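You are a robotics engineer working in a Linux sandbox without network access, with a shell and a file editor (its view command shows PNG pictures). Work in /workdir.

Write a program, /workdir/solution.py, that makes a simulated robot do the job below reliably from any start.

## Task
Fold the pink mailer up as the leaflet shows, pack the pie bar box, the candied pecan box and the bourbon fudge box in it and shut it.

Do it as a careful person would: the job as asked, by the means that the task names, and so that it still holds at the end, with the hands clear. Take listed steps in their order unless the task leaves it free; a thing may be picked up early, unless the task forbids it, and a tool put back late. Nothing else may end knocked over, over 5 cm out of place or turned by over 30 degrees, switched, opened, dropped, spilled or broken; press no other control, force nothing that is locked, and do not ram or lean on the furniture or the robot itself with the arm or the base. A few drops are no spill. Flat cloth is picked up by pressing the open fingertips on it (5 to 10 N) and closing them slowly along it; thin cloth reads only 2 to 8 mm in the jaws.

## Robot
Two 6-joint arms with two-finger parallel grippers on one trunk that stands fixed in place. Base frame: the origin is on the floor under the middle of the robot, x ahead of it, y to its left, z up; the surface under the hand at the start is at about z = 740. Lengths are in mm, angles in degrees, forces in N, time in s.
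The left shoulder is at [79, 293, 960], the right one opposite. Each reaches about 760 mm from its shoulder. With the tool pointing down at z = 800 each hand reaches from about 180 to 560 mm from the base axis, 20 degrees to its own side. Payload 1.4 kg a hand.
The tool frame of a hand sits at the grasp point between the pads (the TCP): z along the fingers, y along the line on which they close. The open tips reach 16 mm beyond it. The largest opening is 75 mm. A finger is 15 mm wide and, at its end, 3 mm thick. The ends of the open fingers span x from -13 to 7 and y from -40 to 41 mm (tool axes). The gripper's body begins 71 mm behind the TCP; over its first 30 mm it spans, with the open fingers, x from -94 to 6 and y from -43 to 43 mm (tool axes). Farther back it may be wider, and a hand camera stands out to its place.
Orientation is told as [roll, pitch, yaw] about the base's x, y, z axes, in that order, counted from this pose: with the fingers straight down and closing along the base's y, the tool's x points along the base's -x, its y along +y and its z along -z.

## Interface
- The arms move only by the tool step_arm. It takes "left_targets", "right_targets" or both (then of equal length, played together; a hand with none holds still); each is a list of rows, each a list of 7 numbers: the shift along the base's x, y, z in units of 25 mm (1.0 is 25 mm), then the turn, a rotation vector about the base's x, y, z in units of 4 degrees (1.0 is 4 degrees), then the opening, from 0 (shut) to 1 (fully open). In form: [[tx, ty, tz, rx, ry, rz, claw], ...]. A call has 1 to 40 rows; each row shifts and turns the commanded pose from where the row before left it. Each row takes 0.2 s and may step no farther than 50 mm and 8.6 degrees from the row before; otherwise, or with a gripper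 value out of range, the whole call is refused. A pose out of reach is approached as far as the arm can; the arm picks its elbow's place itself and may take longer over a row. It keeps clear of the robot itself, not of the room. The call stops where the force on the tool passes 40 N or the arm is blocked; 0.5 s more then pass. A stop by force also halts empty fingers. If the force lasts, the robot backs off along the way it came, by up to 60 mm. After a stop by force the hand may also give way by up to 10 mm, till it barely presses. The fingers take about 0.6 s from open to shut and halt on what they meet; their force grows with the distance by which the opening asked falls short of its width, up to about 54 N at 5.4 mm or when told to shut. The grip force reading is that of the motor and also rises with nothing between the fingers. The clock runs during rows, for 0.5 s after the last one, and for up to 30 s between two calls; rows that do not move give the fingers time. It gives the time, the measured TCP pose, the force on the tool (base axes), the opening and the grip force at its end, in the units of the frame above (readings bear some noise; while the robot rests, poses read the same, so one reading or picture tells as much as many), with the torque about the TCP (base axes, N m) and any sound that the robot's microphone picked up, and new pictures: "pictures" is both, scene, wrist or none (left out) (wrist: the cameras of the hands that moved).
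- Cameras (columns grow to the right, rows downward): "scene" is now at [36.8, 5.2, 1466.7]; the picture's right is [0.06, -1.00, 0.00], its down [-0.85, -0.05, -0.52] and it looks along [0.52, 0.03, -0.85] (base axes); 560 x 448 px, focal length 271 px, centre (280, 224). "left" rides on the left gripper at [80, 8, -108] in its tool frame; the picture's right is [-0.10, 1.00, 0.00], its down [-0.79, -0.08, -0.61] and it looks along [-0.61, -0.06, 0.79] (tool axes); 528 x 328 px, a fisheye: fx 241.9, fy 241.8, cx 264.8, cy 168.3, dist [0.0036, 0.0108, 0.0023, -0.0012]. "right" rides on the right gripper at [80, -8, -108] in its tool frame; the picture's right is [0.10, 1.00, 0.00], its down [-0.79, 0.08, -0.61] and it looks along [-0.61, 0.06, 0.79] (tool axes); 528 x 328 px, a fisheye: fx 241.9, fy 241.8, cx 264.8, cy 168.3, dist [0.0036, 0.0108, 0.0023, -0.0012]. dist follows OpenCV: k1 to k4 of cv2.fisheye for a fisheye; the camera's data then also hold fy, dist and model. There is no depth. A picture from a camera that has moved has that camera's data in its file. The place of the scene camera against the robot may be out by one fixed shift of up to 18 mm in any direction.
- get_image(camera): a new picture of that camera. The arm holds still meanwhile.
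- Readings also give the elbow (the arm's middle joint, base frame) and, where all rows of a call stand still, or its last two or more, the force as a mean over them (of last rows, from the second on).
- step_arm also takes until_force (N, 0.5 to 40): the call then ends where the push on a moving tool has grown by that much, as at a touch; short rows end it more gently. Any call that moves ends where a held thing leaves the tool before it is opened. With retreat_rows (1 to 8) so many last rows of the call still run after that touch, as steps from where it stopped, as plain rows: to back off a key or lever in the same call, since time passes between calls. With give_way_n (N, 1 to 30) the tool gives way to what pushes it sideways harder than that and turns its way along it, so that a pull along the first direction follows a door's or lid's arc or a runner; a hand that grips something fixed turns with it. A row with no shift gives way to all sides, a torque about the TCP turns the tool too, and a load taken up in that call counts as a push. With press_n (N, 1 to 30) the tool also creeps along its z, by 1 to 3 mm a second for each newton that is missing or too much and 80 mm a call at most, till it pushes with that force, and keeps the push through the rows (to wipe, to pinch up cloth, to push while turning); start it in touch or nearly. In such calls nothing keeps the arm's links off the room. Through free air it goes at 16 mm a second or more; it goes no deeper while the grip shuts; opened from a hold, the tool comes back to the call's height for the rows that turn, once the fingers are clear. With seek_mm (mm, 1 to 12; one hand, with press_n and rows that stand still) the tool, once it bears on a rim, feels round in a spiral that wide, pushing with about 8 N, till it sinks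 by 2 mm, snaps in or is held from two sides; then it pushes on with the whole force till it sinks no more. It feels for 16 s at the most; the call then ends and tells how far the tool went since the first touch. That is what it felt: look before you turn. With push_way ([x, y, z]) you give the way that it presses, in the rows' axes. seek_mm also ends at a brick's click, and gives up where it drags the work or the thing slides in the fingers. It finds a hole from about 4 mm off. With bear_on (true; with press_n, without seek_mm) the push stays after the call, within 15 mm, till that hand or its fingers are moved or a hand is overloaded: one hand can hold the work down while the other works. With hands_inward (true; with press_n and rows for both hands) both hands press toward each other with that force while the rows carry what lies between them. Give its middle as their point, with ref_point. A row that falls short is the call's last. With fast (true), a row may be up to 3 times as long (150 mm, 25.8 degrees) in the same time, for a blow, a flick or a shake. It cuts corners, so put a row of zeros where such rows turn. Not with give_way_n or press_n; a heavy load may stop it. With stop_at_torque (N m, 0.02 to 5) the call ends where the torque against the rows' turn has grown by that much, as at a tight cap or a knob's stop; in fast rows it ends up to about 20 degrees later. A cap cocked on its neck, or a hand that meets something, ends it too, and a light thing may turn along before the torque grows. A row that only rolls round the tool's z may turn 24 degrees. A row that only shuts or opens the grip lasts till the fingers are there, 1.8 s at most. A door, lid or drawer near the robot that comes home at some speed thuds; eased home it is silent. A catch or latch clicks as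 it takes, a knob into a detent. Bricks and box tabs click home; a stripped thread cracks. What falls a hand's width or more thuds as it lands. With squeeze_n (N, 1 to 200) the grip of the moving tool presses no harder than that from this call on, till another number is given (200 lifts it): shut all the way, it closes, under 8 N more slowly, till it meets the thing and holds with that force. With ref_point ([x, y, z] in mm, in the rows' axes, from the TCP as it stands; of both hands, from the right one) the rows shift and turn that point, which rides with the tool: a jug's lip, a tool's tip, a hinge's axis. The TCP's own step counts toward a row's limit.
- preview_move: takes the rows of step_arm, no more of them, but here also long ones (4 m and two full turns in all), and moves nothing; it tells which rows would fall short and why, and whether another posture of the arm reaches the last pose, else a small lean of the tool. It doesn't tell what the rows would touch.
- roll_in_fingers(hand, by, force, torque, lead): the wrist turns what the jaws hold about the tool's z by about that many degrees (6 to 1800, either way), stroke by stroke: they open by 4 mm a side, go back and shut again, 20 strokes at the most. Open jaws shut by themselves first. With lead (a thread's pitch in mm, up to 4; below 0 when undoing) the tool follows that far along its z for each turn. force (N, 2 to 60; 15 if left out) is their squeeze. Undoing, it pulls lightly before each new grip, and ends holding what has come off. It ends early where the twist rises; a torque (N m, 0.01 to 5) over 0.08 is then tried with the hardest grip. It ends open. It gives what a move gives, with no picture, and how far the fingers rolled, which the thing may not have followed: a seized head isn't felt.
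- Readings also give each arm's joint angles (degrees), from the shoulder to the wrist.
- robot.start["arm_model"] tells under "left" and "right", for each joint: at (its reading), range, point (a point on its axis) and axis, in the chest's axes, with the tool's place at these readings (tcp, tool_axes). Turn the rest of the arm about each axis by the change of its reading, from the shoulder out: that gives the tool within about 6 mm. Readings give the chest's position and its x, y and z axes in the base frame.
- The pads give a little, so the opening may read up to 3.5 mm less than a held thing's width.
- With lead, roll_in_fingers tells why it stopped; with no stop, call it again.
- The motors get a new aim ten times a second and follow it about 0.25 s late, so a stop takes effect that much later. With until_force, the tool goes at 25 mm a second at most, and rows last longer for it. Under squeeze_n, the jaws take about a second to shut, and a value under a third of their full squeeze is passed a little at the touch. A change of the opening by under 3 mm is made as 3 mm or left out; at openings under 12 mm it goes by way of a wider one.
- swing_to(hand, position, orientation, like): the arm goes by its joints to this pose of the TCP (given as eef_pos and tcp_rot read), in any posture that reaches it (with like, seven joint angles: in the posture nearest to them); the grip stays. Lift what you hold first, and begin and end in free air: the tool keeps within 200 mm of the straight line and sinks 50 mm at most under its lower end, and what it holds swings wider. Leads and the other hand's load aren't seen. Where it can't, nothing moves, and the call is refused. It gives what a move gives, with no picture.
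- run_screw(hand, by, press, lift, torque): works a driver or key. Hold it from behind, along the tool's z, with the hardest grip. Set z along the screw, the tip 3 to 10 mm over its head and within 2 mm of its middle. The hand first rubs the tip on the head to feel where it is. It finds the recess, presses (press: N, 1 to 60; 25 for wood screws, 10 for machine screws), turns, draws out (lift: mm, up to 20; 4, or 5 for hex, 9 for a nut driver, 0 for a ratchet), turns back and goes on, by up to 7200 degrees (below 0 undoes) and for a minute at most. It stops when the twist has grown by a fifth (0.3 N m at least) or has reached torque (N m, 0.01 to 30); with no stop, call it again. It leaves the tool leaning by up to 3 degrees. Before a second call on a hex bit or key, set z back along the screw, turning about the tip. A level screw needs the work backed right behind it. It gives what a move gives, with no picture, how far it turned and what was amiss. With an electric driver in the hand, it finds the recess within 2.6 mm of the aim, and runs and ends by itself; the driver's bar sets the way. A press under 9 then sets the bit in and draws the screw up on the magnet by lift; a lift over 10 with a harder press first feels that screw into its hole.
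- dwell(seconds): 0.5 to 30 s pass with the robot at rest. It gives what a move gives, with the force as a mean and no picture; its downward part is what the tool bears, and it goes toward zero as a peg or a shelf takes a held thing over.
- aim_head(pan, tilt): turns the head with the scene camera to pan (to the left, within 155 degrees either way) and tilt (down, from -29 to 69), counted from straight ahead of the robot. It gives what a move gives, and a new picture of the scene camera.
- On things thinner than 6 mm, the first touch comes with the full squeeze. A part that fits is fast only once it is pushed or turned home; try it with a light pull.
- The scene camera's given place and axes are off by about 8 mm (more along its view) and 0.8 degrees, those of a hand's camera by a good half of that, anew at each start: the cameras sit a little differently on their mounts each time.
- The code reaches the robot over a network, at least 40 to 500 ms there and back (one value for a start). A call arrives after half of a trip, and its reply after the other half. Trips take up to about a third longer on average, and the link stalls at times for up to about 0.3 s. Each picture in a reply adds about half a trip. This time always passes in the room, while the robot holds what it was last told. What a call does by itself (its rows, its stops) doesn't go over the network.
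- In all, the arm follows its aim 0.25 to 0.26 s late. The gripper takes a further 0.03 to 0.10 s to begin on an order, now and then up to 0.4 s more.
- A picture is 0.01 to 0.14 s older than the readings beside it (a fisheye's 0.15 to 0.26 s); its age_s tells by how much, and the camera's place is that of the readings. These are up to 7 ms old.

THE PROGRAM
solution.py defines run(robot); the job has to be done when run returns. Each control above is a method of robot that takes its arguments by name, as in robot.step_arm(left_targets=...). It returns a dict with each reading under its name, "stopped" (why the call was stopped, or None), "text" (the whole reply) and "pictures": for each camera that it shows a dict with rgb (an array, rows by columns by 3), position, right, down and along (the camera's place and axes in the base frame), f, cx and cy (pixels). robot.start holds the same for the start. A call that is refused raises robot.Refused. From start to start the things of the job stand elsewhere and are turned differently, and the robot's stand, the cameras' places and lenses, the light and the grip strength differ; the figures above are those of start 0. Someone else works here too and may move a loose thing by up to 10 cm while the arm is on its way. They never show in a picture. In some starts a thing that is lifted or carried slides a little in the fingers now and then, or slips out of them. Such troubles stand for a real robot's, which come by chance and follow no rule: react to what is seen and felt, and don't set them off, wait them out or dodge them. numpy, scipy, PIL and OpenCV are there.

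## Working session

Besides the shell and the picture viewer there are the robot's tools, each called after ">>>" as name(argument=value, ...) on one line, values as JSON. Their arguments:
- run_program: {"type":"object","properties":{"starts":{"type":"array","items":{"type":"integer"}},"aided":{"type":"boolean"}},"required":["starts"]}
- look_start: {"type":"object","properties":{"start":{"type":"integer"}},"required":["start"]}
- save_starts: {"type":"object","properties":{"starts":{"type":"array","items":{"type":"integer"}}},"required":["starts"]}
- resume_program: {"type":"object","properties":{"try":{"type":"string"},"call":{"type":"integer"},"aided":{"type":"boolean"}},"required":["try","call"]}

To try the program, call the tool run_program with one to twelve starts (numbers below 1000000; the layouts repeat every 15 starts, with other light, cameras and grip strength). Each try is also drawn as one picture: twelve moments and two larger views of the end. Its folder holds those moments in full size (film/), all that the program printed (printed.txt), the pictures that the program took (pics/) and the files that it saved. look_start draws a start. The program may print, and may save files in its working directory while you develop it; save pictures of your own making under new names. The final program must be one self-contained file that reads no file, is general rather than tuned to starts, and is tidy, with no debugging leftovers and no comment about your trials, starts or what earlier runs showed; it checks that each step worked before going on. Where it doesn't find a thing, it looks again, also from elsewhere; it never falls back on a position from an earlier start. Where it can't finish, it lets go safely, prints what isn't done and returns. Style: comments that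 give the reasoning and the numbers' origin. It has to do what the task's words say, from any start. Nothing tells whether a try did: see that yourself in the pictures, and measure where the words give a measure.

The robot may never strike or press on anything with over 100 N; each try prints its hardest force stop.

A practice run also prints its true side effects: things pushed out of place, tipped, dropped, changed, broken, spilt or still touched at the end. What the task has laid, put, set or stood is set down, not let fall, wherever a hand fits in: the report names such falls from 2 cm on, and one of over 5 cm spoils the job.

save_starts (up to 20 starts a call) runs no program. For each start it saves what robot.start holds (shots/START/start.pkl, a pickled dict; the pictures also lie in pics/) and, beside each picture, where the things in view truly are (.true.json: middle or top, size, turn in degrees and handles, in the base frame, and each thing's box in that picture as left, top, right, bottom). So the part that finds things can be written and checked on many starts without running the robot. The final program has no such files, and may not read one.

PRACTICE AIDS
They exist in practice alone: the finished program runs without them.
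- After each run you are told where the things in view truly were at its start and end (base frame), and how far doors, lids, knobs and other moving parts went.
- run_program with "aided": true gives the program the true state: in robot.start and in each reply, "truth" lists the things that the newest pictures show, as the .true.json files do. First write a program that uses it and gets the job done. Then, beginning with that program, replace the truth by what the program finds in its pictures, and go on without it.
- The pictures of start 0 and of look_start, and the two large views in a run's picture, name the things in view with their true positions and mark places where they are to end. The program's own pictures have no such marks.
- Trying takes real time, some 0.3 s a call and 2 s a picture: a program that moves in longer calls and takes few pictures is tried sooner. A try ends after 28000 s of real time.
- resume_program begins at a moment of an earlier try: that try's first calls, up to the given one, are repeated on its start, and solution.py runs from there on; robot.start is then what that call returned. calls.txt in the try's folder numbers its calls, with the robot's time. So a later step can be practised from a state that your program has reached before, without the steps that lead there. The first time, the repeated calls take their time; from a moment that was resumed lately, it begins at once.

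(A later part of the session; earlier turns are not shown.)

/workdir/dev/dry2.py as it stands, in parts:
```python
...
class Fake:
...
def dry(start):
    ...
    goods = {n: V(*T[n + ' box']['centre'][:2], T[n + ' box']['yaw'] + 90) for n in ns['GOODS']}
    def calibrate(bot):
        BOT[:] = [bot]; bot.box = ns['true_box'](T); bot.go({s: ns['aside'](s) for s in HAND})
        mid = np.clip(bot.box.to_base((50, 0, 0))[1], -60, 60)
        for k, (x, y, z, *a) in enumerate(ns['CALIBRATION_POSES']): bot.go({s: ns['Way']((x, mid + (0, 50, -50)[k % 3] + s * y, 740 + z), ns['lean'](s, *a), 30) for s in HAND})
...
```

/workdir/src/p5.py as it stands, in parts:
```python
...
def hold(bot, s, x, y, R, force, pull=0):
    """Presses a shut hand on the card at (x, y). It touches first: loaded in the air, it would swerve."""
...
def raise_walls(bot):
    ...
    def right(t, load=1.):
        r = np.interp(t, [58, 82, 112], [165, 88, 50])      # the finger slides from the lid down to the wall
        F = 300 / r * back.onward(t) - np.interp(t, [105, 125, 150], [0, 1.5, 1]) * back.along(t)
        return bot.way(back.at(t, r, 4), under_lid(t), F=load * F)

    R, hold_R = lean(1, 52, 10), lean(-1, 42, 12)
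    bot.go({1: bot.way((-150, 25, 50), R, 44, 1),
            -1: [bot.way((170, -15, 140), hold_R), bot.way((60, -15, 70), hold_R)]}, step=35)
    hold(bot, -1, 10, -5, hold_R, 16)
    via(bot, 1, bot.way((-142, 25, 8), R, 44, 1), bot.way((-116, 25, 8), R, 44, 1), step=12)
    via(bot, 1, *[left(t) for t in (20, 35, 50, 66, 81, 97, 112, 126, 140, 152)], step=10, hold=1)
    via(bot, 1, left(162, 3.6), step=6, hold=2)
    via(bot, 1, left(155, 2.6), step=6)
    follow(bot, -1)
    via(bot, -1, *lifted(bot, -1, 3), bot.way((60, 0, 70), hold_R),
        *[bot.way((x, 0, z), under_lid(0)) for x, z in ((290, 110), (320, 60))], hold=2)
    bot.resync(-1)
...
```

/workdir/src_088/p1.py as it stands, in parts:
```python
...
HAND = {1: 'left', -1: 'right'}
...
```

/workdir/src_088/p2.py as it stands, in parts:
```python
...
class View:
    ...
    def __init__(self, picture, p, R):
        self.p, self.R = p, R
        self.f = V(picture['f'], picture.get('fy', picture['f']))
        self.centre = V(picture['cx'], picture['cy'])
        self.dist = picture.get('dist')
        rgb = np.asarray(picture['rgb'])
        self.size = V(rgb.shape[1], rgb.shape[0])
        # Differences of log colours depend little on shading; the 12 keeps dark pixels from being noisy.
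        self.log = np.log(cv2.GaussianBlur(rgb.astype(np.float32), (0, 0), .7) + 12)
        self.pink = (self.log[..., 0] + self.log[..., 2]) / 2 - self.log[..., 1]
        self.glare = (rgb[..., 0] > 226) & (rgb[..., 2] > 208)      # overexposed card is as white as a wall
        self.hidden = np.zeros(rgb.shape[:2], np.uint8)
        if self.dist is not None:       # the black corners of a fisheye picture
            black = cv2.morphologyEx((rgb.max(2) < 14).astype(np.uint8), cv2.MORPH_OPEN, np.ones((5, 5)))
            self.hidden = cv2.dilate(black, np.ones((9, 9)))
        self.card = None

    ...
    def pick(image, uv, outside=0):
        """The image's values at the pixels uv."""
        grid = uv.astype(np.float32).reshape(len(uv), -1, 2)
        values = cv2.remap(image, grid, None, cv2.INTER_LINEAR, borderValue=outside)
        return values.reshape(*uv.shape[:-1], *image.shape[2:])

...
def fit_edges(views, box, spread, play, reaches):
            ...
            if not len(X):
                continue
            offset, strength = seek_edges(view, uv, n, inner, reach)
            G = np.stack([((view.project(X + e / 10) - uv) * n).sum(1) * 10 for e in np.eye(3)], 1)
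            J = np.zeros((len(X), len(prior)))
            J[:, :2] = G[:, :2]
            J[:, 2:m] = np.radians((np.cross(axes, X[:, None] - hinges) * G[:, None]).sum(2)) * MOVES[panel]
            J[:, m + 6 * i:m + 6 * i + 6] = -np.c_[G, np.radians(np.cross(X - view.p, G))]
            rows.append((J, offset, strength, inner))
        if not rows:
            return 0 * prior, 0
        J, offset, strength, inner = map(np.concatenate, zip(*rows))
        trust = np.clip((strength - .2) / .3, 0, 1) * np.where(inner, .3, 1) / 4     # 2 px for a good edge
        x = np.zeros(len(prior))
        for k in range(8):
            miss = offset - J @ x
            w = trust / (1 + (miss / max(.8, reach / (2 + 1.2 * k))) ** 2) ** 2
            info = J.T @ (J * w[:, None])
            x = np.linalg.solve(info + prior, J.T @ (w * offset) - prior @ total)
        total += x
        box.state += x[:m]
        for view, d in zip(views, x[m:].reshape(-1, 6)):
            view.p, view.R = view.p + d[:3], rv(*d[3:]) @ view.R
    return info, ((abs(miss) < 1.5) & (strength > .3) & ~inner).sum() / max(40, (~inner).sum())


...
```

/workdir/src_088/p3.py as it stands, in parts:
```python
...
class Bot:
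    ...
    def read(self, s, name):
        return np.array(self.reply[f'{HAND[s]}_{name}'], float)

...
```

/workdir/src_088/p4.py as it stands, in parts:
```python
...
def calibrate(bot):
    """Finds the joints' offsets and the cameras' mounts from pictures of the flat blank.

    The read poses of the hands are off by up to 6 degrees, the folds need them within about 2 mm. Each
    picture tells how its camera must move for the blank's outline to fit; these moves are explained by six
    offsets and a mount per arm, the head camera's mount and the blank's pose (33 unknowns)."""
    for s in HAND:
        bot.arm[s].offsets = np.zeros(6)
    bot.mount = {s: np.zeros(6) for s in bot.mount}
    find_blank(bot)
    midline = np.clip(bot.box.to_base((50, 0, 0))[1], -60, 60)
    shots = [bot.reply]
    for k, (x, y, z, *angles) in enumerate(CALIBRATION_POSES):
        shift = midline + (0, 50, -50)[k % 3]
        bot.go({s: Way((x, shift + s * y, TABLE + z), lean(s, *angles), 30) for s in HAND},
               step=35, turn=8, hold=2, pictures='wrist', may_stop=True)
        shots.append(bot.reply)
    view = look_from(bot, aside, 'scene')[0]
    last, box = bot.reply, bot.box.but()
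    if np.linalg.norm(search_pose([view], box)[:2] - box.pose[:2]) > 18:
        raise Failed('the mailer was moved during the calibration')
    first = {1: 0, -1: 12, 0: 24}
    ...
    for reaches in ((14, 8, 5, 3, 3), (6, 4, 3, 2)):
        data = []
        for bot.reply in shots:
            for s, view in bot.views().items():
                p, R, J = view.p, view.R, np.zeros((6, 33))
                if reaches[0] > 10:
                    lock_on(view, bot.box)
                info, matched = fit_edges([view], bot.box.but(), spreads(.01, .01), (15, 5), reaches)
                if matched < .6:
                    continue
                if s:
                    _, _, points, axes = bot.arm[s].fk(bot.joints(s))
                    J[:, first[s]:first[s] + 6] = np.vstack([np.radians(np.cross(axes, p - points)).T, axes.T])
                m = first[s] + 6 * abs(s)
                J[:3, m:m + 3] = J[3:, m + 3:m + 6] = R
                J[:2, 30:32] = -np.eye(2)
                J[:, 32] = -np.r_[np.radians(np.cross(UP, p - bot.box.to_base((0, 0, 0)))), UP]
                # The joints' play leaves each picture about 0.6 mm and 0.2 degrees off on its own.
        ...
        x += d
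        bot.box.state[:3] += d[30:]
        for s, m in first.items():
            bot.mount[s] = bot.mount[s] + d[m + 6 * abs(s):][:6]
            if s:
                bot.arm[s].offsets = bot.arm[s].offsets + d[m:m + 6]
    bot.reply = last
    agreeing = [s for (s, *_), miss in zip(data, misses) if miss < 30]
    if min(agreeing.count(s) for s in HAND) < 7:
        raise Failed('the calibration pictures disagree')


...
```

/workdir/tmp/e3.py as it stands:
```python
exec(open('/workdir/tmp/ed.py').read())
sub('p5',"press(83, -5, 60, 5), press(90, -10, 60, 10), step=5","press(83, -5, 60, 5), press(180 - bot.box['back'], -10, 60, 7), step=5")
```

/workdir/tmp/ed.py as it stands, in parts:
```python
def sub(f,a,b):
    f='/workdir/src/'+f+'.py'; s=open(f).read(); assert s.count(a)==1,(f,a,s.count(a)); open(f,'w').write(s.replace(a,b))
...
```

```bash
cd /workdir && cat src/p6.py; cat dev/cal.py; cat dev/sheet.py; cat dev/ev.py
```

```text
# ------------------------------------------------------------------------------------- the job


def next_step(bot):
    """The first thing that the measured state still lacks: (function, its arguments, pose that it needs)."""
    box = bot.box
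    flat_sides = [s for s, side in HAND.items() if box[side + ' outer'] < 35]       # a raised one hides its ears
    if len(flat_sides) == 2 and min(box['front'], box['back']) < 45:
        if box['tuck'] < 30:
            return (prise_lid if tuck_gap(box) < 8 else crease_tuck), (), ACROSS
        return (crease_front if box['front'] < 9 else raise_walls), (), ACROSS
    for s in flat_sides:
        for end, wall in ((-1, 'front'), (1, 'back')):
            if box[f'{HAND[s]} {wall} ear'] < 55:
                return fold_ear, (s, end), AHEAD
    for s in (-1, 1):
        outer = box[HAND[s] + ' outer']
        if outer < (75 if s in bot.latched else 85):        # unlatched, a side wall springs back to about 55 degrees
            return (crease_side if outer < 10 else roll_side), (s,), AHEAD
    if len(bot.packed) < len(GOODS):
        for s, side in HAND.items():
            if box[side + ' wing'] < 80 and not bot.packed:
                return fold_wing, (s,), NEAR + (0, 0, s * 4)
        if box['lid'] > -13:
            return open_lid, (), NEAR
        name = next(name for name in GOODS if name not in bot.packed)
        return (spread if len(bot.packed) == 2 and middle_gap(bot)[1] < 52 else pack), (name,), NEAR
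    if not bot.lid_home or box['lid'] < 70:       # with its tuck flap outside, the lid springs back to 55 degrees
        return shut, (), SHUT
    return None


def work(bot):
    """Does step after step, each from the pose that it needs, and measures the mailer after each."""
    while (step := next_step(bot)) is not None:
        action, arguments, pose = step
        box, what = bot.box, (action.__name__, *arguments)
        # Lying across, the blank just fits between the robot's plate and the leaflet.
        tolerance = V(13 if pose is ACROSS else 20, 20, 6)
        moving = (abs(V(*(box.pose - pose)[:2], wrap(box.pose[2] - pose[2]))) > tolerance).any()
        if moving:
            what, action, arguments = ('move for', *what), drag if box['front'] < 45 else carry, (pose,)
        bot.tries[what] += 1
        if bot.tries[what] > (8 if moving else 4):      # a half turn of the mailer takes up to four moves
            raise Failed(' '.join(map(str, what)) + ' did not work')
        bot.station = pose[2]
        try:
            changed = action(bot, *arguments) or ()
        except Failed:
            withdraw(bot)
            changed = NAMES[1:]
        survey(bot, *(NAMES[1:] if bot.tries[what] > 1 and not moving else changed))


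def undone(bot):
    """The parts of the job that are left, in words."""
    folded = bot.packed or min(bot.box[side + ' wing'] for side in HAND.values()) >= 80
    packing = [f'packing the {name} box' for name in GOODS if name not in bot.packed]
    return ', '.join(([] if folded else ['folding the mailer']) + packing + ['shutting the lid'])


def run(robot):
    """Does the job, or lets go and tells what is left of it."""
    bot = Bot(robot)
    try:
        for attempts_left in (2, 1, 0):
            try:
                calibrate(bot)
                break
            except Failed:
                if not attempts_left:
                    raise
        clear_table(bot)
        survey(bot)
        work(bot)
    except (Failed, robot.Refused) as reason:
        withdraw(bot)
        print(f'Not done: {undone(bot)} ({reason}).')
# cal.py RUN/START ... : replay the calibration from a log
exec(open('/workdir/dev/off.py').read().replace("__main__","x"))
from multiprocessing import Pool
class Replay:
    class Refused(Exception): pass
    def __init__(s, L, st): s.L = iter(L); s.start = pickle.load(open(f'/workdir/shots/{st % 15}/start.pkl', 'rb'))
    def step_arm(s, **k): return full(next(s.L))
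    aim_head = step_arm
_fe = fit_edges; REC = []
def fit_edges(views, box, spread, play, reaches):
    r = _fe(views, box, spread, play, reaches)
    if play[0] == 15: REC.append((reaches[0], views[0], box, r[1]))
    return r
def one(run):
    L, st = load(run); b = _Bot(Replay(L, st)); REC.clear(); ok = 'ok'
    try: calibrate(b)
    except Failed as e: ok = str(e)
    return run, ok, [[r[3] for r in REC if r[0] == k] for k in (14, 6)], b.arm[1].offsets, b.arm[-1].offsets, b.mount
def rep(r):
    run, ok, m, l, rr, mo = r; print(run, ok, 'L', l, 'R', rr)
    for x in m: print('   head', f'{x[0]:.2f}', 'L', ' '.join(f'{v * 100:3.0f}' for v in x[1::2]), ' R', ' '.join(f'{v * 100:3.0f}' for v in x[2::2]))
if sys.argv[0].endswith('cal.py'):
    cv2.setNumThreads(1)
    for r in Pool(2).map(one, sys.argv[1:]): rep(r)
# contact sheet: last open view and final view of each try of a run
import sys,glob,cv2,numpy as np
T=[]
for d in sorted(glob.glob(f'runs/{sys.argv[1]}_start*')):
    P=sorted(glob.glob(d+'/pics/*_scene.png'))
    a,b=[cv2.imread(p) for p in (P[-3],P[-1])]
    a=cv2.resize(a[150:310,190:370],None,fx=1.25,fy=1.25,interpolation=cv2.INTER_CUBIC); b=cv2.resize(b[90:310,130:430],(272,200),interpolation=cv2.INTER_AREA)
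    t=np.hstack([a,b]); cv2.putText(t,d.split('start')[1],(4,18),0,.6,(0,255,255),2); T.append(t)
while len(T)%3: T.append(T[0]*0)
cv2.imwrite('tmp/a.png',np.vstack([np.hstack(T[i:i+3]) for i in range(0,len(T),3)]))
# ev.py RUN/START ... : re-measure every logged survey, print the errors
exec(open('/workdir/dev/off.py').read().replace("__main__","x"))
from multiprocessing import Pool
def cases(run):
    L, st = load(run); out = []
    for i, r in enumerate(L):
        if 'before' in r and r.get('pictures'):
            snap = next(x['snap'] for x in L[i:] if 'snap' in x); out.append((run, st, r, snap))
    return out
def setup(c):
    run, st, r, snap = c; rb = R0(); rb.start = pickle.load(open(f'/workdir/shots/{st % 15}/start.pkl', 'rb')); b = _Bot(rb); restore(b, snap); b.reply = full(r)
    e = Box(); e.state = r['before'].copy(); return b, e, true_box(r['T']), [TN.get(t['name'][12:]) for t in r.get('truth', [])]
def one(c):
    b, e, tb, seen = setup(c); t = time.time(); m, box = measure(list(b.views().values()), e, c[2]['creases'])
    d = box.state - tb.state; d[:3] -= G['gauge']; d[2] = wrap(d[2])
    return c[0], c[2]['n'], m, d[:3], {n: (d[2 + k], tb[n]) for k, n in enumerate(NAMES) if k and n in seen}, time.time() - t
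if sys.argv[0].endswith('ev.py'):
    cv2.setNumThreads(1); C = sum((cases(a) for a in sys.argv[1:]), []); R = Pool(2).map(one, C); E = {}
    for run, n, m, p, d, t in R:
        for k, (v, _) in d.items(): E.setdefault(k.replace('left ', '').replace('right ', ''), []).append(v)
        bad = [f'{short(k)}{t:.0f}{v:+.0f}' for k, (v, t) in d.items() if abs(v) > 12 and 'top' not in k and 'inner' not in k and not ('ear' in k and t < 0)]
        if bad or abs(p).max() > 4.5: print(run, n, f'm{m:.2f}', fmt(p), *bad)
    print(len(R), 'surveys', f't{np.mean([r[5] for r in R]):.1f}/{max(r[5] for r in R):.1f}', *[f'{k}:{np.median(v):.0f}/{np.percentile(np.abs(v), 90):.0f}' for k, v in E.items()], 'm', np.percentile([r[2] for r in R], [2, 10, 50]).round(2).tolist())
```

```bash
cd /workdir && python3 - <<'E'
exec(open('/workdir/tmp/ed.py').read())
sub('p2' if 'self.glare = ' in open('src/p2.py').read() else 'p1', """        self.hidden = np.zeros(rgb.shape[:2], np.uint8)
""", """        self.white = (rgb[..., 1] > 230).astype(np.uint8)           # where even green is washed out, no edge shows
        self.hidden = np.zeros(rgb.shape[:2], np.uint8)
""")
sub('p2', "rows.append((J, offset, strength, inner))", "rows.append((J, offset, strength, inner, view.pick(view.white, uv) > 0))")
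sub('p2', "J, offset, strength, inner = map(np.concatenate, zip(*rows))", "J, offset, strength, inner, white = map(np.concatenate, zip(*rows))")
sub('p2', """    return info, ((abs(miss) < 1.5) & (strength > .3) & ~inner).sum() / max(40, (~inner).sum())
""", """    matched = (abs(miss) < 1.5) & (strength > .3) & ~inner
    return info, matched.sum() / max(40, (matched | ~inner & ~white).sum())
""")
E
./mk "" && python3 dev/cal.py 091/202 091/207 091/211 091/107 091/128 091/213
```

```text
091/202 ok L [ 0.5 -0.6  1.6 -1.1  1.7  2.5] R [-0.5 -0.4  0.5  1.2 -0.4  2.3]
   head 0.98 L  94  98  96  92  96  86  97  96  96  96  94  96  R  94  93  90  64  85  53  57  94  85  96  51  88
   head 0.97 L  96  98  96  92  97  86  98  95  96  99  95  96  R  93  93  90  76  84  60  59  92  85  94  76  86
091/207 ok L [ 0.1  0.2 -0.  -0.2  1.  -3.9] R [-0.5 -0.7  0.7 -1.4 -2.5 -0.1]
   head 0.98 L  96  94  94  87  91  99  96  93  91  96  94  94  R  98  89  86  87  95  97  99  92  93  96  97  92
   head 0.98 L  99  95  95  86  94  99  94  93  93  95  92  96  R  99  89  86  88  90  97  97  92  92  96  98  92
091/211 ok L [-1.  -0.5  1.5  1.2  0.4  1.5] R [ 0.7  0.   0.3  0.6 -0.1  1.1]
   head 0.96 L  98  94  96  95  96 100  99  97  97  98  99  97  R  95  93  88  95  91  96  99  94  86  96  97  91
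   head 0.99 L  98  97  94  97  95  99  99  97  96  99  99  97  R  96  93  88  94  91  92  98  94  88  95  97  90
091/107 ok L [ 0.2 -0.2  0.2 -1.   0.5  2.1] R [-0.1 -1.2  1.4 -1.9  0.2  1.9]
   head 0.90 L  95  77  78  95  93  97  98  64  88  94  92  89  R  94  78  79  96  75  87  99  77  81  94 100  85
   head 0.91 L  96  77  78  97  96  97  99  64  87  96  92  88  R  95  78  79  98  76  87  96  76  81  93 100  85
091/128 ok L [-1.3 -0.4  0.7 -0.7 -1.3 -3.1] R [ 0.7 -0.7  0.7 -1.7 -0.3  0.6]
   head 0.99 L  98  98  76  27  93  93  94  97  36  95  97  94  R  95 100  84  92  97  98  98  99  94  99  97  97
   head 0.99 L  98  98  93  88  94  95  92  99  92  97  97  94  R  97  99  87  92  96  98  97  99  93  98  97  97
091/213 ok L [-1.  -0.1  0.9  0.2 -0.5 -1. ] R [ 1.3 -0.1  0.  -0.8  0.4  0.7]
   head 0.99 L  96  98  97  96  93  96  99  99  97  90  97  98  R  97  97  92  95  92  91  99  94  96  99  97  90
   head 0.99 L  96  98  98  96  92  97  99  99  98  90  94  96  R  98  98  91  96  93  92  96  95  95  99  96  88
```

```bash
cd /workdir && python3 - <<'E'
exec(open('/workdir/tmp/ed.py').read())
sub('p4', "                if matched < .6:\n                    continue", "                if matched < .5:        # a fit that has locked on the wrong edges matches under 45 %\n                    continue")
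sub('p4', "def calibrate(bot):", "def calibrate(bot, needed):")
sub('p4', """    offsets and a mount per arm, the head camera's mount and the blank's pose (33 unknowns).\"\"\"""", """    offsets and a mount per arm, the head camera's mount and the blank's pose (33 unknowns). Of each hand's
    pictures, the needed number must agree with the result.\"\"\"""")
sub('p4', "shift = midline + (0, 50, -50)[k % 3]", "shift = midline + (-50, 0, 50)[(k + needed) % 3]        # a new attempt looks from other places")
sub('p4', "for s in HAND) < 7:", "for s in HAND) < needed:")
sub('p6', """        for attempts_left in (2, 1, 0):
            try:
                calibrate(bot)
                break
            except Failed:
                if not attempts_left:
                    raise
""", """        for needed in (7, 6, 5):
            try:
                calibrate(bot, needed)
                break
            except Failed:
                if needed == 5:
                    raise
""")
sub('p6', "(8 if moving else 4):      # a half", "(12 if moving else 6):     # a half")
sub('p5', "hold(bot, -1, 10, -5, hold_R, 16)", "hold(bot, -1, 10, -5, hold_R, 19, pull=-4)")
E
grep -n calibrate src/dbg.py dev/cal.py dev/dry2.py; sed -i 's/try: calibrate(b)/try: calibrate(b, 7)/' dev/cal.py; cat src/dbg.py
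```

```text
src/dbg.py:86:for _n in 'calibrate park drag carry prise_lid crease_tuck crease_front raise_walls fold_ear crease_side roll_side open_lid fold_wing pack spread shut press_lid reopen'.split():
dev/cal.py:16:    try: calibrate(b)
dev/dry2.py:62:    def calibrate(bot):
dev/dry2.py:86:    ns.update(scan_creases=lambda *a: None, calibrate=calibrate, survey=survey, locate_goods=locate, find_good=lambda v, n, b: goods[n], park=park, grip_way=grip_way)

# ================================================================ development harness (not in the final file)
import pickle, sys, time, traceback, base64
LOG = []; OUT = []; G = dict(n=0, truth={}, gauge=np.zeros(3), t0=time.time())
TN = {'lid': 'lid', 'tuck flap': 'tuck', 'front wall': 'front', 'back wall': 'back'}
for _sd in ('left', 'right'):
    for _a, _b in (('inner wall', 'inner'), ('wall top', 'top'), ('outer wall', 'outer'), ('lid wing', 'wing'), ('back ear', 'back ear'), ('front ear', 'front ear')): TN[_sd + ' ' + _a] = _sd + ' ' + _b
def short(n): w = n.split(); return n[:2] if len(w) == 1 else w[0][0].upper() + (w[1][:2] if len(w) == 2 else w[1][0] + 'e')
def say(*a, loud=False):
    OUT.append(' '.join(map(str, a)))
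    if loud: print(OUT[-1])
def true_box(T=None):
    b = Box(); b.tilt = 0
    for t in (T or G['truth']).values():
        if t['name'] == 'pink mailer': b.state[:3] = V(*t['centre'][:2], wrap(t['yaw'] + 90)); b.tilt = t['tilt']
        if 'now' in t and t['name'][12:] in TN: b[TN[t['name'][12:]]] = t['now']
    return b
def fmt(v): return ','.join(f'{x:.0f}' for x in v)
def state_line(b, names=None): return f"M[{fmt(b.pose)}]" + (f"t{b.tilt}" if getattr(b, 'tilt', 0) else '') + ' ' + ' '.join(f'{short(n)}{b[n]:.0f}' for n in NAMES[1:] if abs(b[n]) > 2 and (names is None or n in names))
def caller():
    f = sys._getframe(1); o = []
    while f:
        if f.f_code.co_name not in ('go', 'via', '_via', '<listcomp>', 'call', 'caller', 'convey', 'look_from', 'work', 'run', '<lambda>', 'wrapped') and f.f_code.co_name in globals(): o.append(f'{f.f_code.co_name}:{f.f_lineno}')
        f = f.f_back
    return o[0] if o else ''
class Spy:
    def __init__(s, robot): s.r = robot; s.start = robot.start; s.Refused = robot.Refused; s.bot = None
    def __getattr__(s, name):
        def call(**kw):
            who = caller(); extra = name == 'step_arm' and 'pictures' not in kw and FILM and who.split(':')[0] in FILM and all(r[-1][:6] == [0] * 6 for k, r in kw.items() if k.endswith('targets'))
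            if extra: kw['pictures'] = FILM_CAMS
            if type(s.r).__name__ == 'Fake': s.r.tag = who
            r = getattr(s.r, name)(**kw); G['n'] += 1
            if type(s.r).__name__ == 'Fake': return r
            seen = [t['name'][12:] for t in r.get('truth', [])] if r.get('pictures') else []
            if seen: G['truth'].update({t['name']: t for t in r['truth']})
            d = dict(r); d.update(n=G['n'], tag=who, T=dict(G['truth'])); d['pictures'] = {k: {**p, 'rgb': cv2.imencode('.jpg' if extra else '.png', np.ascontiguousarray(p['rgb'][..., ::-1]))[1].ravel()} for k, p in (r.get('pictures') or {}).items()}; LOG.append(d)
            b = s.bot; old = b.reply; b.reply = r; o = f"{G['n']} {who}"; tb = true_box(); ref = tb.but(tb.pose + G['gauge']) if seen else b.box
            for k in HAND:
                if HAND[k] + '_targets' in kw or r['stopped']: o += f" {HAND[k][0]}[{fmt(ref.from_base(b.tip(k)))}]F[{fmt(b.read(k, 'ft_force') @ ref.axes)}]w{b.width(k):.0f}"
            b.reply = old
            if seen: o += ' ' + state_line(tb, [TN.get(n) for n in seen])
            note = [l[:120] for l in r['text'].split('\n') if ' hand' in l or 'sound' in l or 'heard' in l or 'click' in l]
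            say(o, *note)
            if r['stopped'] and 'held' not in r['stopped'] or 'out of reach' in r['text']: say('  !', G['n'], who, note[0][:100] if note else '', loud=True)
            return r
        return call
def snapshot(bot): return pickle.dumps({**{k: v for k, v in bot.__dict__.items() if k not in ('robot', 'reply', 'arm', 'target', 'box')}, 'offsets': {s: bot.arm[s].offsets for s in HAND}, 'state': bot.box.state, 'gauge': G['gauge'], 'n': G['n']})
def restore(bot, blob):
    d = pickle.loads(blob); bot.box = Box(); bot.box.state = d.pop('state'); G['gauge'] = d.pop('gauge'); G['n'] = d.pop('n')
    for s, o in d.pop('offsets').items(): bot.arm[s].offsets = o
    bot.__dict__.update(d); bot.packed = dict(bot.packed); bot.tries = collections.Counter(bot.tries); bot.latched = bot.latched if isinstance(bot.latched, set) else {s for s, n in bot.latched.items() if n}; bot.target = {s: post(s) for s in HAND}
_measure = measure
def measure(*a):
    r = _measure(*a); G['m'] = r[0]; return r
_survey = survey
def survey(bot, *creases):
    before = bot.box.state.copy(); t = time.time(); _survey(bot, *creases); last = [r for r in LOG if r.get('pictures') or r is LOG[0]][-1]; last.update(before=before, creases=creases)
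    tb = true_box()
    if G['truth']:
        if not G['gauge'].any(): G['gauge'] = V(*(bot.box.pose - tb.pose)[:2], wrap(bot.box.pose[2] - tb.pose[2]))
        e = bot.box.state - tb.state; e[:3] -= G['gauge']; e[2] = wrap(e[2])
        seen = [TN.get(t['name'][12:]) for t in last.get('truth', [])]
        bad = {n: e[2 + k] for k, n in enumerate(NAMES) if k and n in seen and abs(e[2 + k]) > 6}
        say(f"== {G['n']} {G.get('step', '')} {state_line(tb)} | m{G.get('m', 0):.2f} e[{fmt(e[:3])}]", *[f'{short(n)}{v:+.0f}' for n, v in bad.items()])
        if CHEAT:
            if abs(e[:3]).max() > 6: bot.box.state[:3] -= e[:3]
            for n, v in bad.items():
                if abs(v) > 10: bot.box[n] = tb[n]
    else: say(f"== {G['n']} {G.get('step', '')} {state_line(bot.box)} | m{G.get('m', 0):.2f}")
    if bot.packed or 'pack' in G.get('step', ''):
        ref = tb.but(tb.pose + G['gauge']); o = f"{G['n']}   packed"
        for n in GOODS:
            t = G['truth'].get(n + ' box')
            if t: o += f" {n[:3]} T[{fmt(tb.from_base(V(*t['centre'])))},{wrap(2 * (t['yaw'] + 90 - tb.pose[2])) / 2:.0f}]t{t['tilt']}"
            if n in bot.packed: o += f"[{fmt(bot.packed[n])}]"
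        say(o)
    LOG[-1]['snap'] = snapshot(bot); G['step'] = ''
    if STOP and STOP(bot): raise SystemExit
def _wrap(f):
    def wrapped(bot, *a):
        G['step'] = f.__name__ + (str([x for x in a if not isinstance(x, np.ndarray)]) if a else ''); G.setdefault('path', []).append(G['step'].replace('[]', '').replace(' ', ''))
        try: return f(bot, *a)
        except Failed as e: G['step'] += ' FAILED'; say('  FAILED', G['n'], G['step'], str(e)[:70], loud=True); raise
    wrapped.__name__ = f.__name__; return wrapped
for _n in 'calibrate park drag carry prise_lid crease_tuck crease_front raise_walls fold_ear crease_side roll_side open_lid fold_wing pack spread shut press_lid reopen'.split():
    if _n in globals(): globals()[_n] = _wrap(globals()[_n])
_locate = locate_goods
def locate_goods(bot, names):
    _locate(bot, names); o = f"-- {G['n']} goods"
    for n in names:
        t = G['truth'].get(n + ' box'); p = bot.goods.get(n)
        o += f" {n[:3]} " + ('NONE' if p is None else f'[{fmt(p)}]') + (f"e[{fmt([*(p[:2] - t['centre'][:2]), wrap(2 * (p[2] - t['yaw'] - 90)) / 2])}]" if t and p is not None else '')
    say(o); LOG[-1]['snap0'] = snapshot(bot)
_run, _Bot = run, Bot
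def Bot(robot): robot.bot = _Bot(robot); return robot.bot
def run(robot):
    spy = Spy(robot)
    try:
        if RESUME:
            bot = Bot(spy); restore(bot, base64.b64decode(RESUME))
            try: survey(bot, *NAMES[1:]); work(bot)
            except Failed as e: print('Not finished:', e)
        else: _run(spy)
    except SystemExit: pass
    except Exception: print(traceback.format_exc()[-900:])
    finally:
        if type(robot).__name__ != 'Fake':
            pickle.dump(LOG, open('log.pkl', 'wb')); open('trace.txt', 'w').write('\n'.join(OUT) + '\n')
CHEAT = True; FILM = (); FILM_CAMS = 'scene'; RESUME = None; STOP = None
_scan = scan_creases
def scan_creases(views, box, names):
    _scan(views, box, names)
    if sys._getframe(1).f_code.co_name != 'survey': say(G['n'], 'scan', state_line(box, names))
SPLIT = ()
_via = via
def via(bot, s, *ways, **o):
    if sys._getframe(1).f_code.co_name in SPLIT and 'hold' in o: return all([_via(bot, s, w, **o) for w in ways])
    return _via(bot, s, *ways, **o)
```

```bash
cd /workdir && sed -i 's/    def calibrate(bot):/    def calibrate(bot, *a):/' dev/dry2.py && ./mk "" && OMP_NUM_THREADS=1 python3 dev/dry2.py 4 q 2>&1 | tail -8; python3 dev/ev.py 091/207 091/107 091/128 091/211 2>&1 | tail -25
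```

```text
   park bou 528,-297,168 27 -> 380,-415,0
   park pie 386,239,52 27 -> 500,415,0
  ! crease_tuck:1277 ARMS 27@12 /13
time 796 calls 300
091/107 125 m0.76 -1,-2,1 li-1+13
091/107 263 m0.82 -0,-1,-0 Lwi95+24
091/107 271 m0.82 1,-2,1 Lwi95+23
091/107 282 m0.85 1,-3,1 Lwi95+24
091/107 292 m0.88 2,-3,0 Lwi95+23
091/107 300 m0.86 -0,-3,0 Lwi95+25
091/107 312 m0.88 1,-2,0 Lwi95+26
091/107 324 m0.90 0,-2,0 Lwi95+27
091/107 328 m0.88 0,-1,0 Lwi95+27
091/107 340 m0.87 0,-3,0 Lwi95+27
091/107 348 m0.83 -1,-2,0 Lwi95+27
091/107 356 m0.83 -1,-1,1 Lwi95+27
120 surveys t2.2/26.9 back:-1/2 lid:1/3 front ear:0/3 outer:-0/3 top:-1/7 inner:1/6 back ear:1/3 wing:1/8 front:1/3 tuck:0/4 m [0.76, 0.84, 0.9]
```

```bash
cd /workdir && ./mk "CHEAT=False" && cp -r src src_092
```

```text
(no output)
```

>>> run_program(starts=[202,207,208,211,215,216,217,218,219,220,221,222], aided=true)

```text
start 202: the program ran to its end; ended at 1195 s after 379 calls; force stops 0; side effects: none; picture: runs/092_start202/film.png
truly, at the start (base frame, mm): pink mailer middle [439.0, 204.0, 741.0], turned -107.0 degrees; pie bar box middle [289.0, 406.0, 750.0], turned -24.0 degrees; pink mailer inside top [442.0, 203.0, 743.0], turned -107.0 degrees; candied pecan box middle [604.0, 510.0, 750.0], turned -102.0 degrees; bourbon fudge box middle [612.0, -178.0, 750.0], turned 111.0 degrees; pink mailer front wall middle [348.0, 233.0, 741.0], turned to 0.0 degrees (shut 90.0, open 0.0); pink mailer right inner wall middle [377.0, 9.0, 741.0], turned to 0.0 degrees (shut 90.0, open 0.0); pink mailer right wall top middle [388.0, 42.0, 741.0], turned to 0.0 degrees (shut 90.0, open 0.0); pink mailer right front ear middle [310.0, 110.0, 741.0], turned to -0.0 degrees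 (shut 90.0, open 0.0); pink mailer left front ear middle [387.0, 355.0, 741.0], turned to -0.0 degrees (shut 90.0, open 0.0); pink mailer right outer wall middle [398.0, 75.0, 741.0], turned to 0.0 degrees (shut 90.0, open 0.0); pink mailer left outer wall middle [479.0, 333.0, 741.0], turned to 0.0 degrees (shut 90.0, open 0.0); pink mailer right back ear middle [490.0, 53.0, 741.0], turned to 0.0 degrees (shut 90.0, open 0.0); pink mailer left wall top middle [490.0, 366.0, 741.0], turned to 0.0 degrees (shut 90.0, open 0.0); pink mailer left inner wall middle [500.0, 399.0, 741.0], turned to 0.0 degrees (shut 90.0, open 0.0); pink mailer back wall middle [530.0, 176.0, 741.0], turned to -0.0 degrees (shut 90.0, open 0.0)
truly, at the end (base frame, mm): pink mailer front wall middle [396.0, 103.0, 773.0], turned to 89.1 degrees (shut 90.0, open 0.0); pink mailer tuck flap middle [397.0, 100.0, 775.0], turned to 90.2 degrees (shut 90.0, open 0.0); pink mailer lid middle [403.0, 39.0, 804.0], turned to 89.4 degrees (shut 90.0, open 0.0); pink mailer left wall top middle [502.0, 49.0, 805.0], turned to 82.0 degrees (shut 90.0, open 0.0); pink mailer right wall top middle [303.0, 29.0, 805.0], turned to 83.0 degrees (shut 90.0, open 0.0); pink mailer back wall middle [409.0, -24.0, 773.0], turned to 91.2 degrees (shut 90.0, open 0.0); pink mailer right lid wing middle [313.0, 31.0, 780.0], turned to 95.2 degrees (shut 90.0, open 0.0); pink mailer left inner wall middle [499.0, 48.0, 774.0], turned to 97.3 degrees (shut 90.0, open 0.0); pink mailer left outer wall middle [506.0, 49.0, 773.0], turned to 89.6 degrees (shut 90.0, open 0.0); pink mailer right inner wall middle [307.0, 30.0, 774.0], turned to 96.3 degrees (shut 90.0, open 0.0); pink mailer right outer wall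 middle [300.0, 29.0, 773.0], turned to 89.6 degrees (shut 90.0, open 0.0)
truly, parts that move: pink mailer front wall turns from 90 (shut) to 0 (open) degrees: 0 at the start, 0 to 157.3 on the way, 89.1 at the end; pink mailer right inner wall turns from 90 (shut) to 0 (open) degrees: 0 at the start, 0 to 111 on the way, 96.3 at the end; pink mailer right wall top turns from 90 (shut) to 0 (open) degrees: 0 at the start, 0 to 99.7 on the way, 83 at the end; pink mailer right front ear turns from 90 (shut) to 0 (open) degrees: -0 at the start, -63.7 to 165.7 on the way, 89.6 at the end; pink mailer left front ear turns from 90 (shut) to 0 (open) degrees: -0 at the start, -63.7 to 165.7 on the way, 89.6 at the end; pink mailer right outer wall turns from 90 (shut) to 0 (open) degrees: 0 at the start, -0.1 to 90.4 on the way, 89.6 at the end; pink mailer left outer wall turns from 90 (shut) to 0 (open) degrees: 0 at the start, -0.1 to 90.4 on the way, 89.6 at the end; pink mailer right back ear turns from 90 (shut) to 0 (open) degrees: 0 at the start, -46.8 to 160.6 on the way, 89.6 at the end
  FAILED 24 park['bourbon fudge'] FAILED the good is not in the hand, or it met something
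  ! 37 lower:993 stopped in row 8 (right hand): the force on the tool changed by as much as was asked; the commanded 
  FAILED 296 pack['pie bar'] FAILED the good is not in the hand, or it met something
  FAILED 308 pack['pie bar'] FAILED the good is not in the hand, or it met something
  ! 322 lower:993 stopped in row 8 (left hand): the force on the tool changed by as much as was asked; the commanded p
  ! 350 lower:993 stopped in row 8 (right hand): the force on the tool changed by as much as was asked; the commanded

start 207: the program ran to its end; ended at 998 s after 353 calls; force stops 0; side effects: none; picture: runs/092_start207/film.png
truly, at the start (base frame, mm): pink mailer middle [363.0, -15.0, 741.0], turned -134.0 degrees; pie bar box middle [307.0, 307.0, 750.0], turned -144.0 degrees; pink mailer inside top [366.0, -18.0, 743.0], turned -134.0 degrees; candied pecan box middle [537.0, 256.0, 750.0], turned 6.0 degrees; bourbon fudge box middle [426.0, -349.0, 750.0], turned 167.0 degrees; pink mailer right outer wall middle [270.0, -113.0, 741.0], turned to 0.0 degrees (shut 90.0, open 0.0); pink mailer right back ear middle [343.0, -173.0, 741.0], turned to 0.0 degrees (shut 90.0, open 0.0); pink mailer right wall top middle [246.0, -138.0, 741.0], turned to 0.0 degrees (shut 90.0, open 0.0); pink mailer right inner wall middle [222.0, -163.0, 741.0], turned to 0.0 degrees (shut 90.0, open 0.0); pink mailer back wall middle [433.0, -81.0, 741.0], turned to -0.0 degrees (shut 90.0, open 0.0); pink mailer right front ear middle [206.0, -43.0, 741.0], turned to -0.0 degrees (shut 90.0, open 0.0); pink mailer front wall middle [294.0, 51.0, 741.0], turned to 0.0 degrees (shut 90.0, open 0.0); pink mailer right lid wing middle [422.0,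 -230.0, 741.0], turned to 0.0 degrees (shut 90.0, open 0.0); pink mailer left front ear middle [384.0, 143.0, 741.0], turned to -0.0 degrees (shut 90.0, open 0.0); pink mailer lid middle [500.0, -146.0, 741.0], turned to 0.0 degrees (shut 90.0, open 0.0); pink mailer left outer wall middle [456.0, 83.0, 741.0], turned to 0.0 degrees (shut 90.0, open 0.0)
truly, at the end (base frame, mm): pink mailer front wall middle [389.0, 98.0, 773.0], turned to 89.2 degrees (shut 90.0, open 0.0); pink mailer lid middle [394.0, 33.0, 802.0], turned to 91.0 degrees (shut 90.0, open 0.0); pink mailer left wall top middle [494.0, 41.0, 805.0], turned to 84.5 degrees (shut 90.0, open 0.0); pink mailer right wall top middle [294.0, 27.0, 805.0], turned to 81.8 degrees (shut 90.0, open 0.0); pink mailer back wall middle [398.0, -29.0, 773.0], turned to 91.1 degrees (shut 90.0, open 0.0); pink mailer left inner wall middle [490.0, 41.0, 774.0], turned to 94.8 degrees (shut 90.0, open 0.0); pink mailer right inner wall middle [298.0, 27.0, 774.0], turned to 97.5 degrees (shut 90.0, open 0.0); pink mailer left outer wall middle [497.0, 41.0, 773.0], turned to 89.6 degrees (shut 90.0, open 0.0); pink mailer right outer wall middle [291.0, 26.0, 773.0], turned to 89.6 degrees (shut 90.0, open 0.0)
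truly, parts that move: pink mailer right outer wall turns from 90 (shut) to 0 (open) degrees: 0 at the start, 0 to 90.6 on the way, 89.6 at the end; pink mailer right back ear turns from 90 (shut) to 0 (open) degrees: 0 at the start, -31.9 to 153.7 on the way, 89.6 at the end; pink mailer right wall top turns from 90 (shut) to 0 (open) degrees: 0 at the start, -0.1 to 97.8 on the way, 81.8 at the end; pink mailer right inner wall turns from 90 (shut) to 0 (open) degrees: 0 at the start, 0 to 110.8 on the way, 97.5 at the end; pink mailer back wall turns from 90 (shut) to 0 (open) degrees: -0 at the start, -2.3 to 149.5 on the way, 91.1 at the end; pink mailer right front ear turns from 90 (shut) to 0 (open) degrees: -0 at the start, -67.3 to 166.8 on the way, 89.6 at the end; pink mailer front wall turns from 90 (shut) to 0 (open) degrees: 0 at the start, 0 to 158.9 on the way, 89.2 at the end; pink mailer right lid wing turns from 90 (shut) to 0 (open) degrees: 0 at the start, 0 to 172 on the way, 95.2 at the end
  ! 25 lower:993 stopped in row 8 (right hand): the force on the tool changed by as much as was asked; the commanded 
  ! 36 lower:993 stopped in row 7 (left hand): the force on the tool changed by as much as was asked; the commanded p
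  ! 47 lower:993 stopped in row 7 (left hand): the force on the tool changed by as much as was asked; the commanded p
  ! 297 lower:993 stopped in row 8 (left hand): the force on the tool changed by as much as was asked; the commanded p
  ! 309 lower:993 stopped in row 8 (left hand): the force on the tool changed by as much as was asked; the commanded p
  ! 325 lower:993 stopped in row 8 (right hand): the force on the tool changed by as much as was asked; the commanded

start 208: the program ran to its end; ended at 1066 s after 347 calls; force stops 0; side effects: none; picture: runs/092_start208/film.png
truly, at the start (base frame, mm): pink mailer middle [452.0, 54.0, 741.0], turned -124.0 degrees; pie bar box middle [409.0, 417.0, 750.0], turned 73.0 degrees; pink mailer inside top [456.0, 51.0, 743.0], turned -124.0 degrees; candied pecan box middle [692.0, 342.0, 750.0], turned 9.0 degrees; bourbon fudge box middle [503.0, -201.0, 750.0], turned 48.0 degrees; pink mailer right front ear middle [302.0, 0.0, 741.0], turned to -0.0 degrees (shut 90.0, open 0.0); pink mailer right wall top middle [357.0, -87.0, 741.0], turned to 0.0 degrees (shut 90.0, open 0.0); pink mailer right inner wall middle [338.0, -115.0, 741.0], turned to 0.0 degrees (shut 90.0, open 0.0); pink mailer right outer wall middle [377.0, -58.0, 741.0], turned to 0.0 degrees (shut 90.0, open 0.0); pink mailer left front ear middle [446.0, 213.0, 741.0], turned to -0.0 degrees (shut 90.0, open 0.0); pink mailer front wall middle [373.0, 107.0, 741.0], turned to 0.0 degrees (shut 90.0, open 0.0); pink mailer right back ear middle [458.0, -106.0, 741.0], turned to 0.0 degrees (shut 90.0, open 0.0); pink mailer left outer wall middle [528.0, 165.0, 741.0], turned to 0.0 degrees (shut 90.0, open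 0.0); pink mailer left wall top middle [548.0, 194.0, 741.0], turned to 0.0 degrees (shut 90.0, open 0.0); pink mailer back wall middle [531.0, 0.0, 741.0], turned to -0.0 degrees (shut 90.0, open 0.0); pink mailer left inner wall middle [567.0, 223.0, 741.0], turned to 0.0 degrees (shut 90.0, open 0.0)
truly, at the end (base frame, mm): pink mailer front wall middle [395.0, 109.0, 773.0], turned to 89.2 degrees (shut 90.0, open 0.0); pink mailer lid middle [401.0, 44.0, 802.0], turned to 90.9 degrees (shut 90.0, open 0.0); pink mailer left wall top middle [501.0, 54.0, 805.0], turned to 83.8 degrees (shut 90.0, open 0.0); pink mailer right wall top middle [301.0, 35.0, 805.0], turned to 82.9 degrees (shut 90.0, open 0.0); pink mailer back wall middle [407.0, -18.0, 773.0], turned to 91.2 degrees (shut 90.0, open 0.0); pink mailer left inner wall middle [497.0, 54.0, 774.0], turned to 95.5 degrees (shut 90.0, open 0.0); pink mailer right inner wall middle [305.0, 35.0, 774.0], turned to 96.3 degrees (shut 90.0, open 0.0); pink mailer left outer wall middle [504.0, 55.0, 773.0], turned to 89.6 degrees (shut 90.0, open 0.0); pink mailer right outer wall middle [298.0, 34.0, 773.0], turned to 89.6 degrees (shut 90.0, open 0.0)
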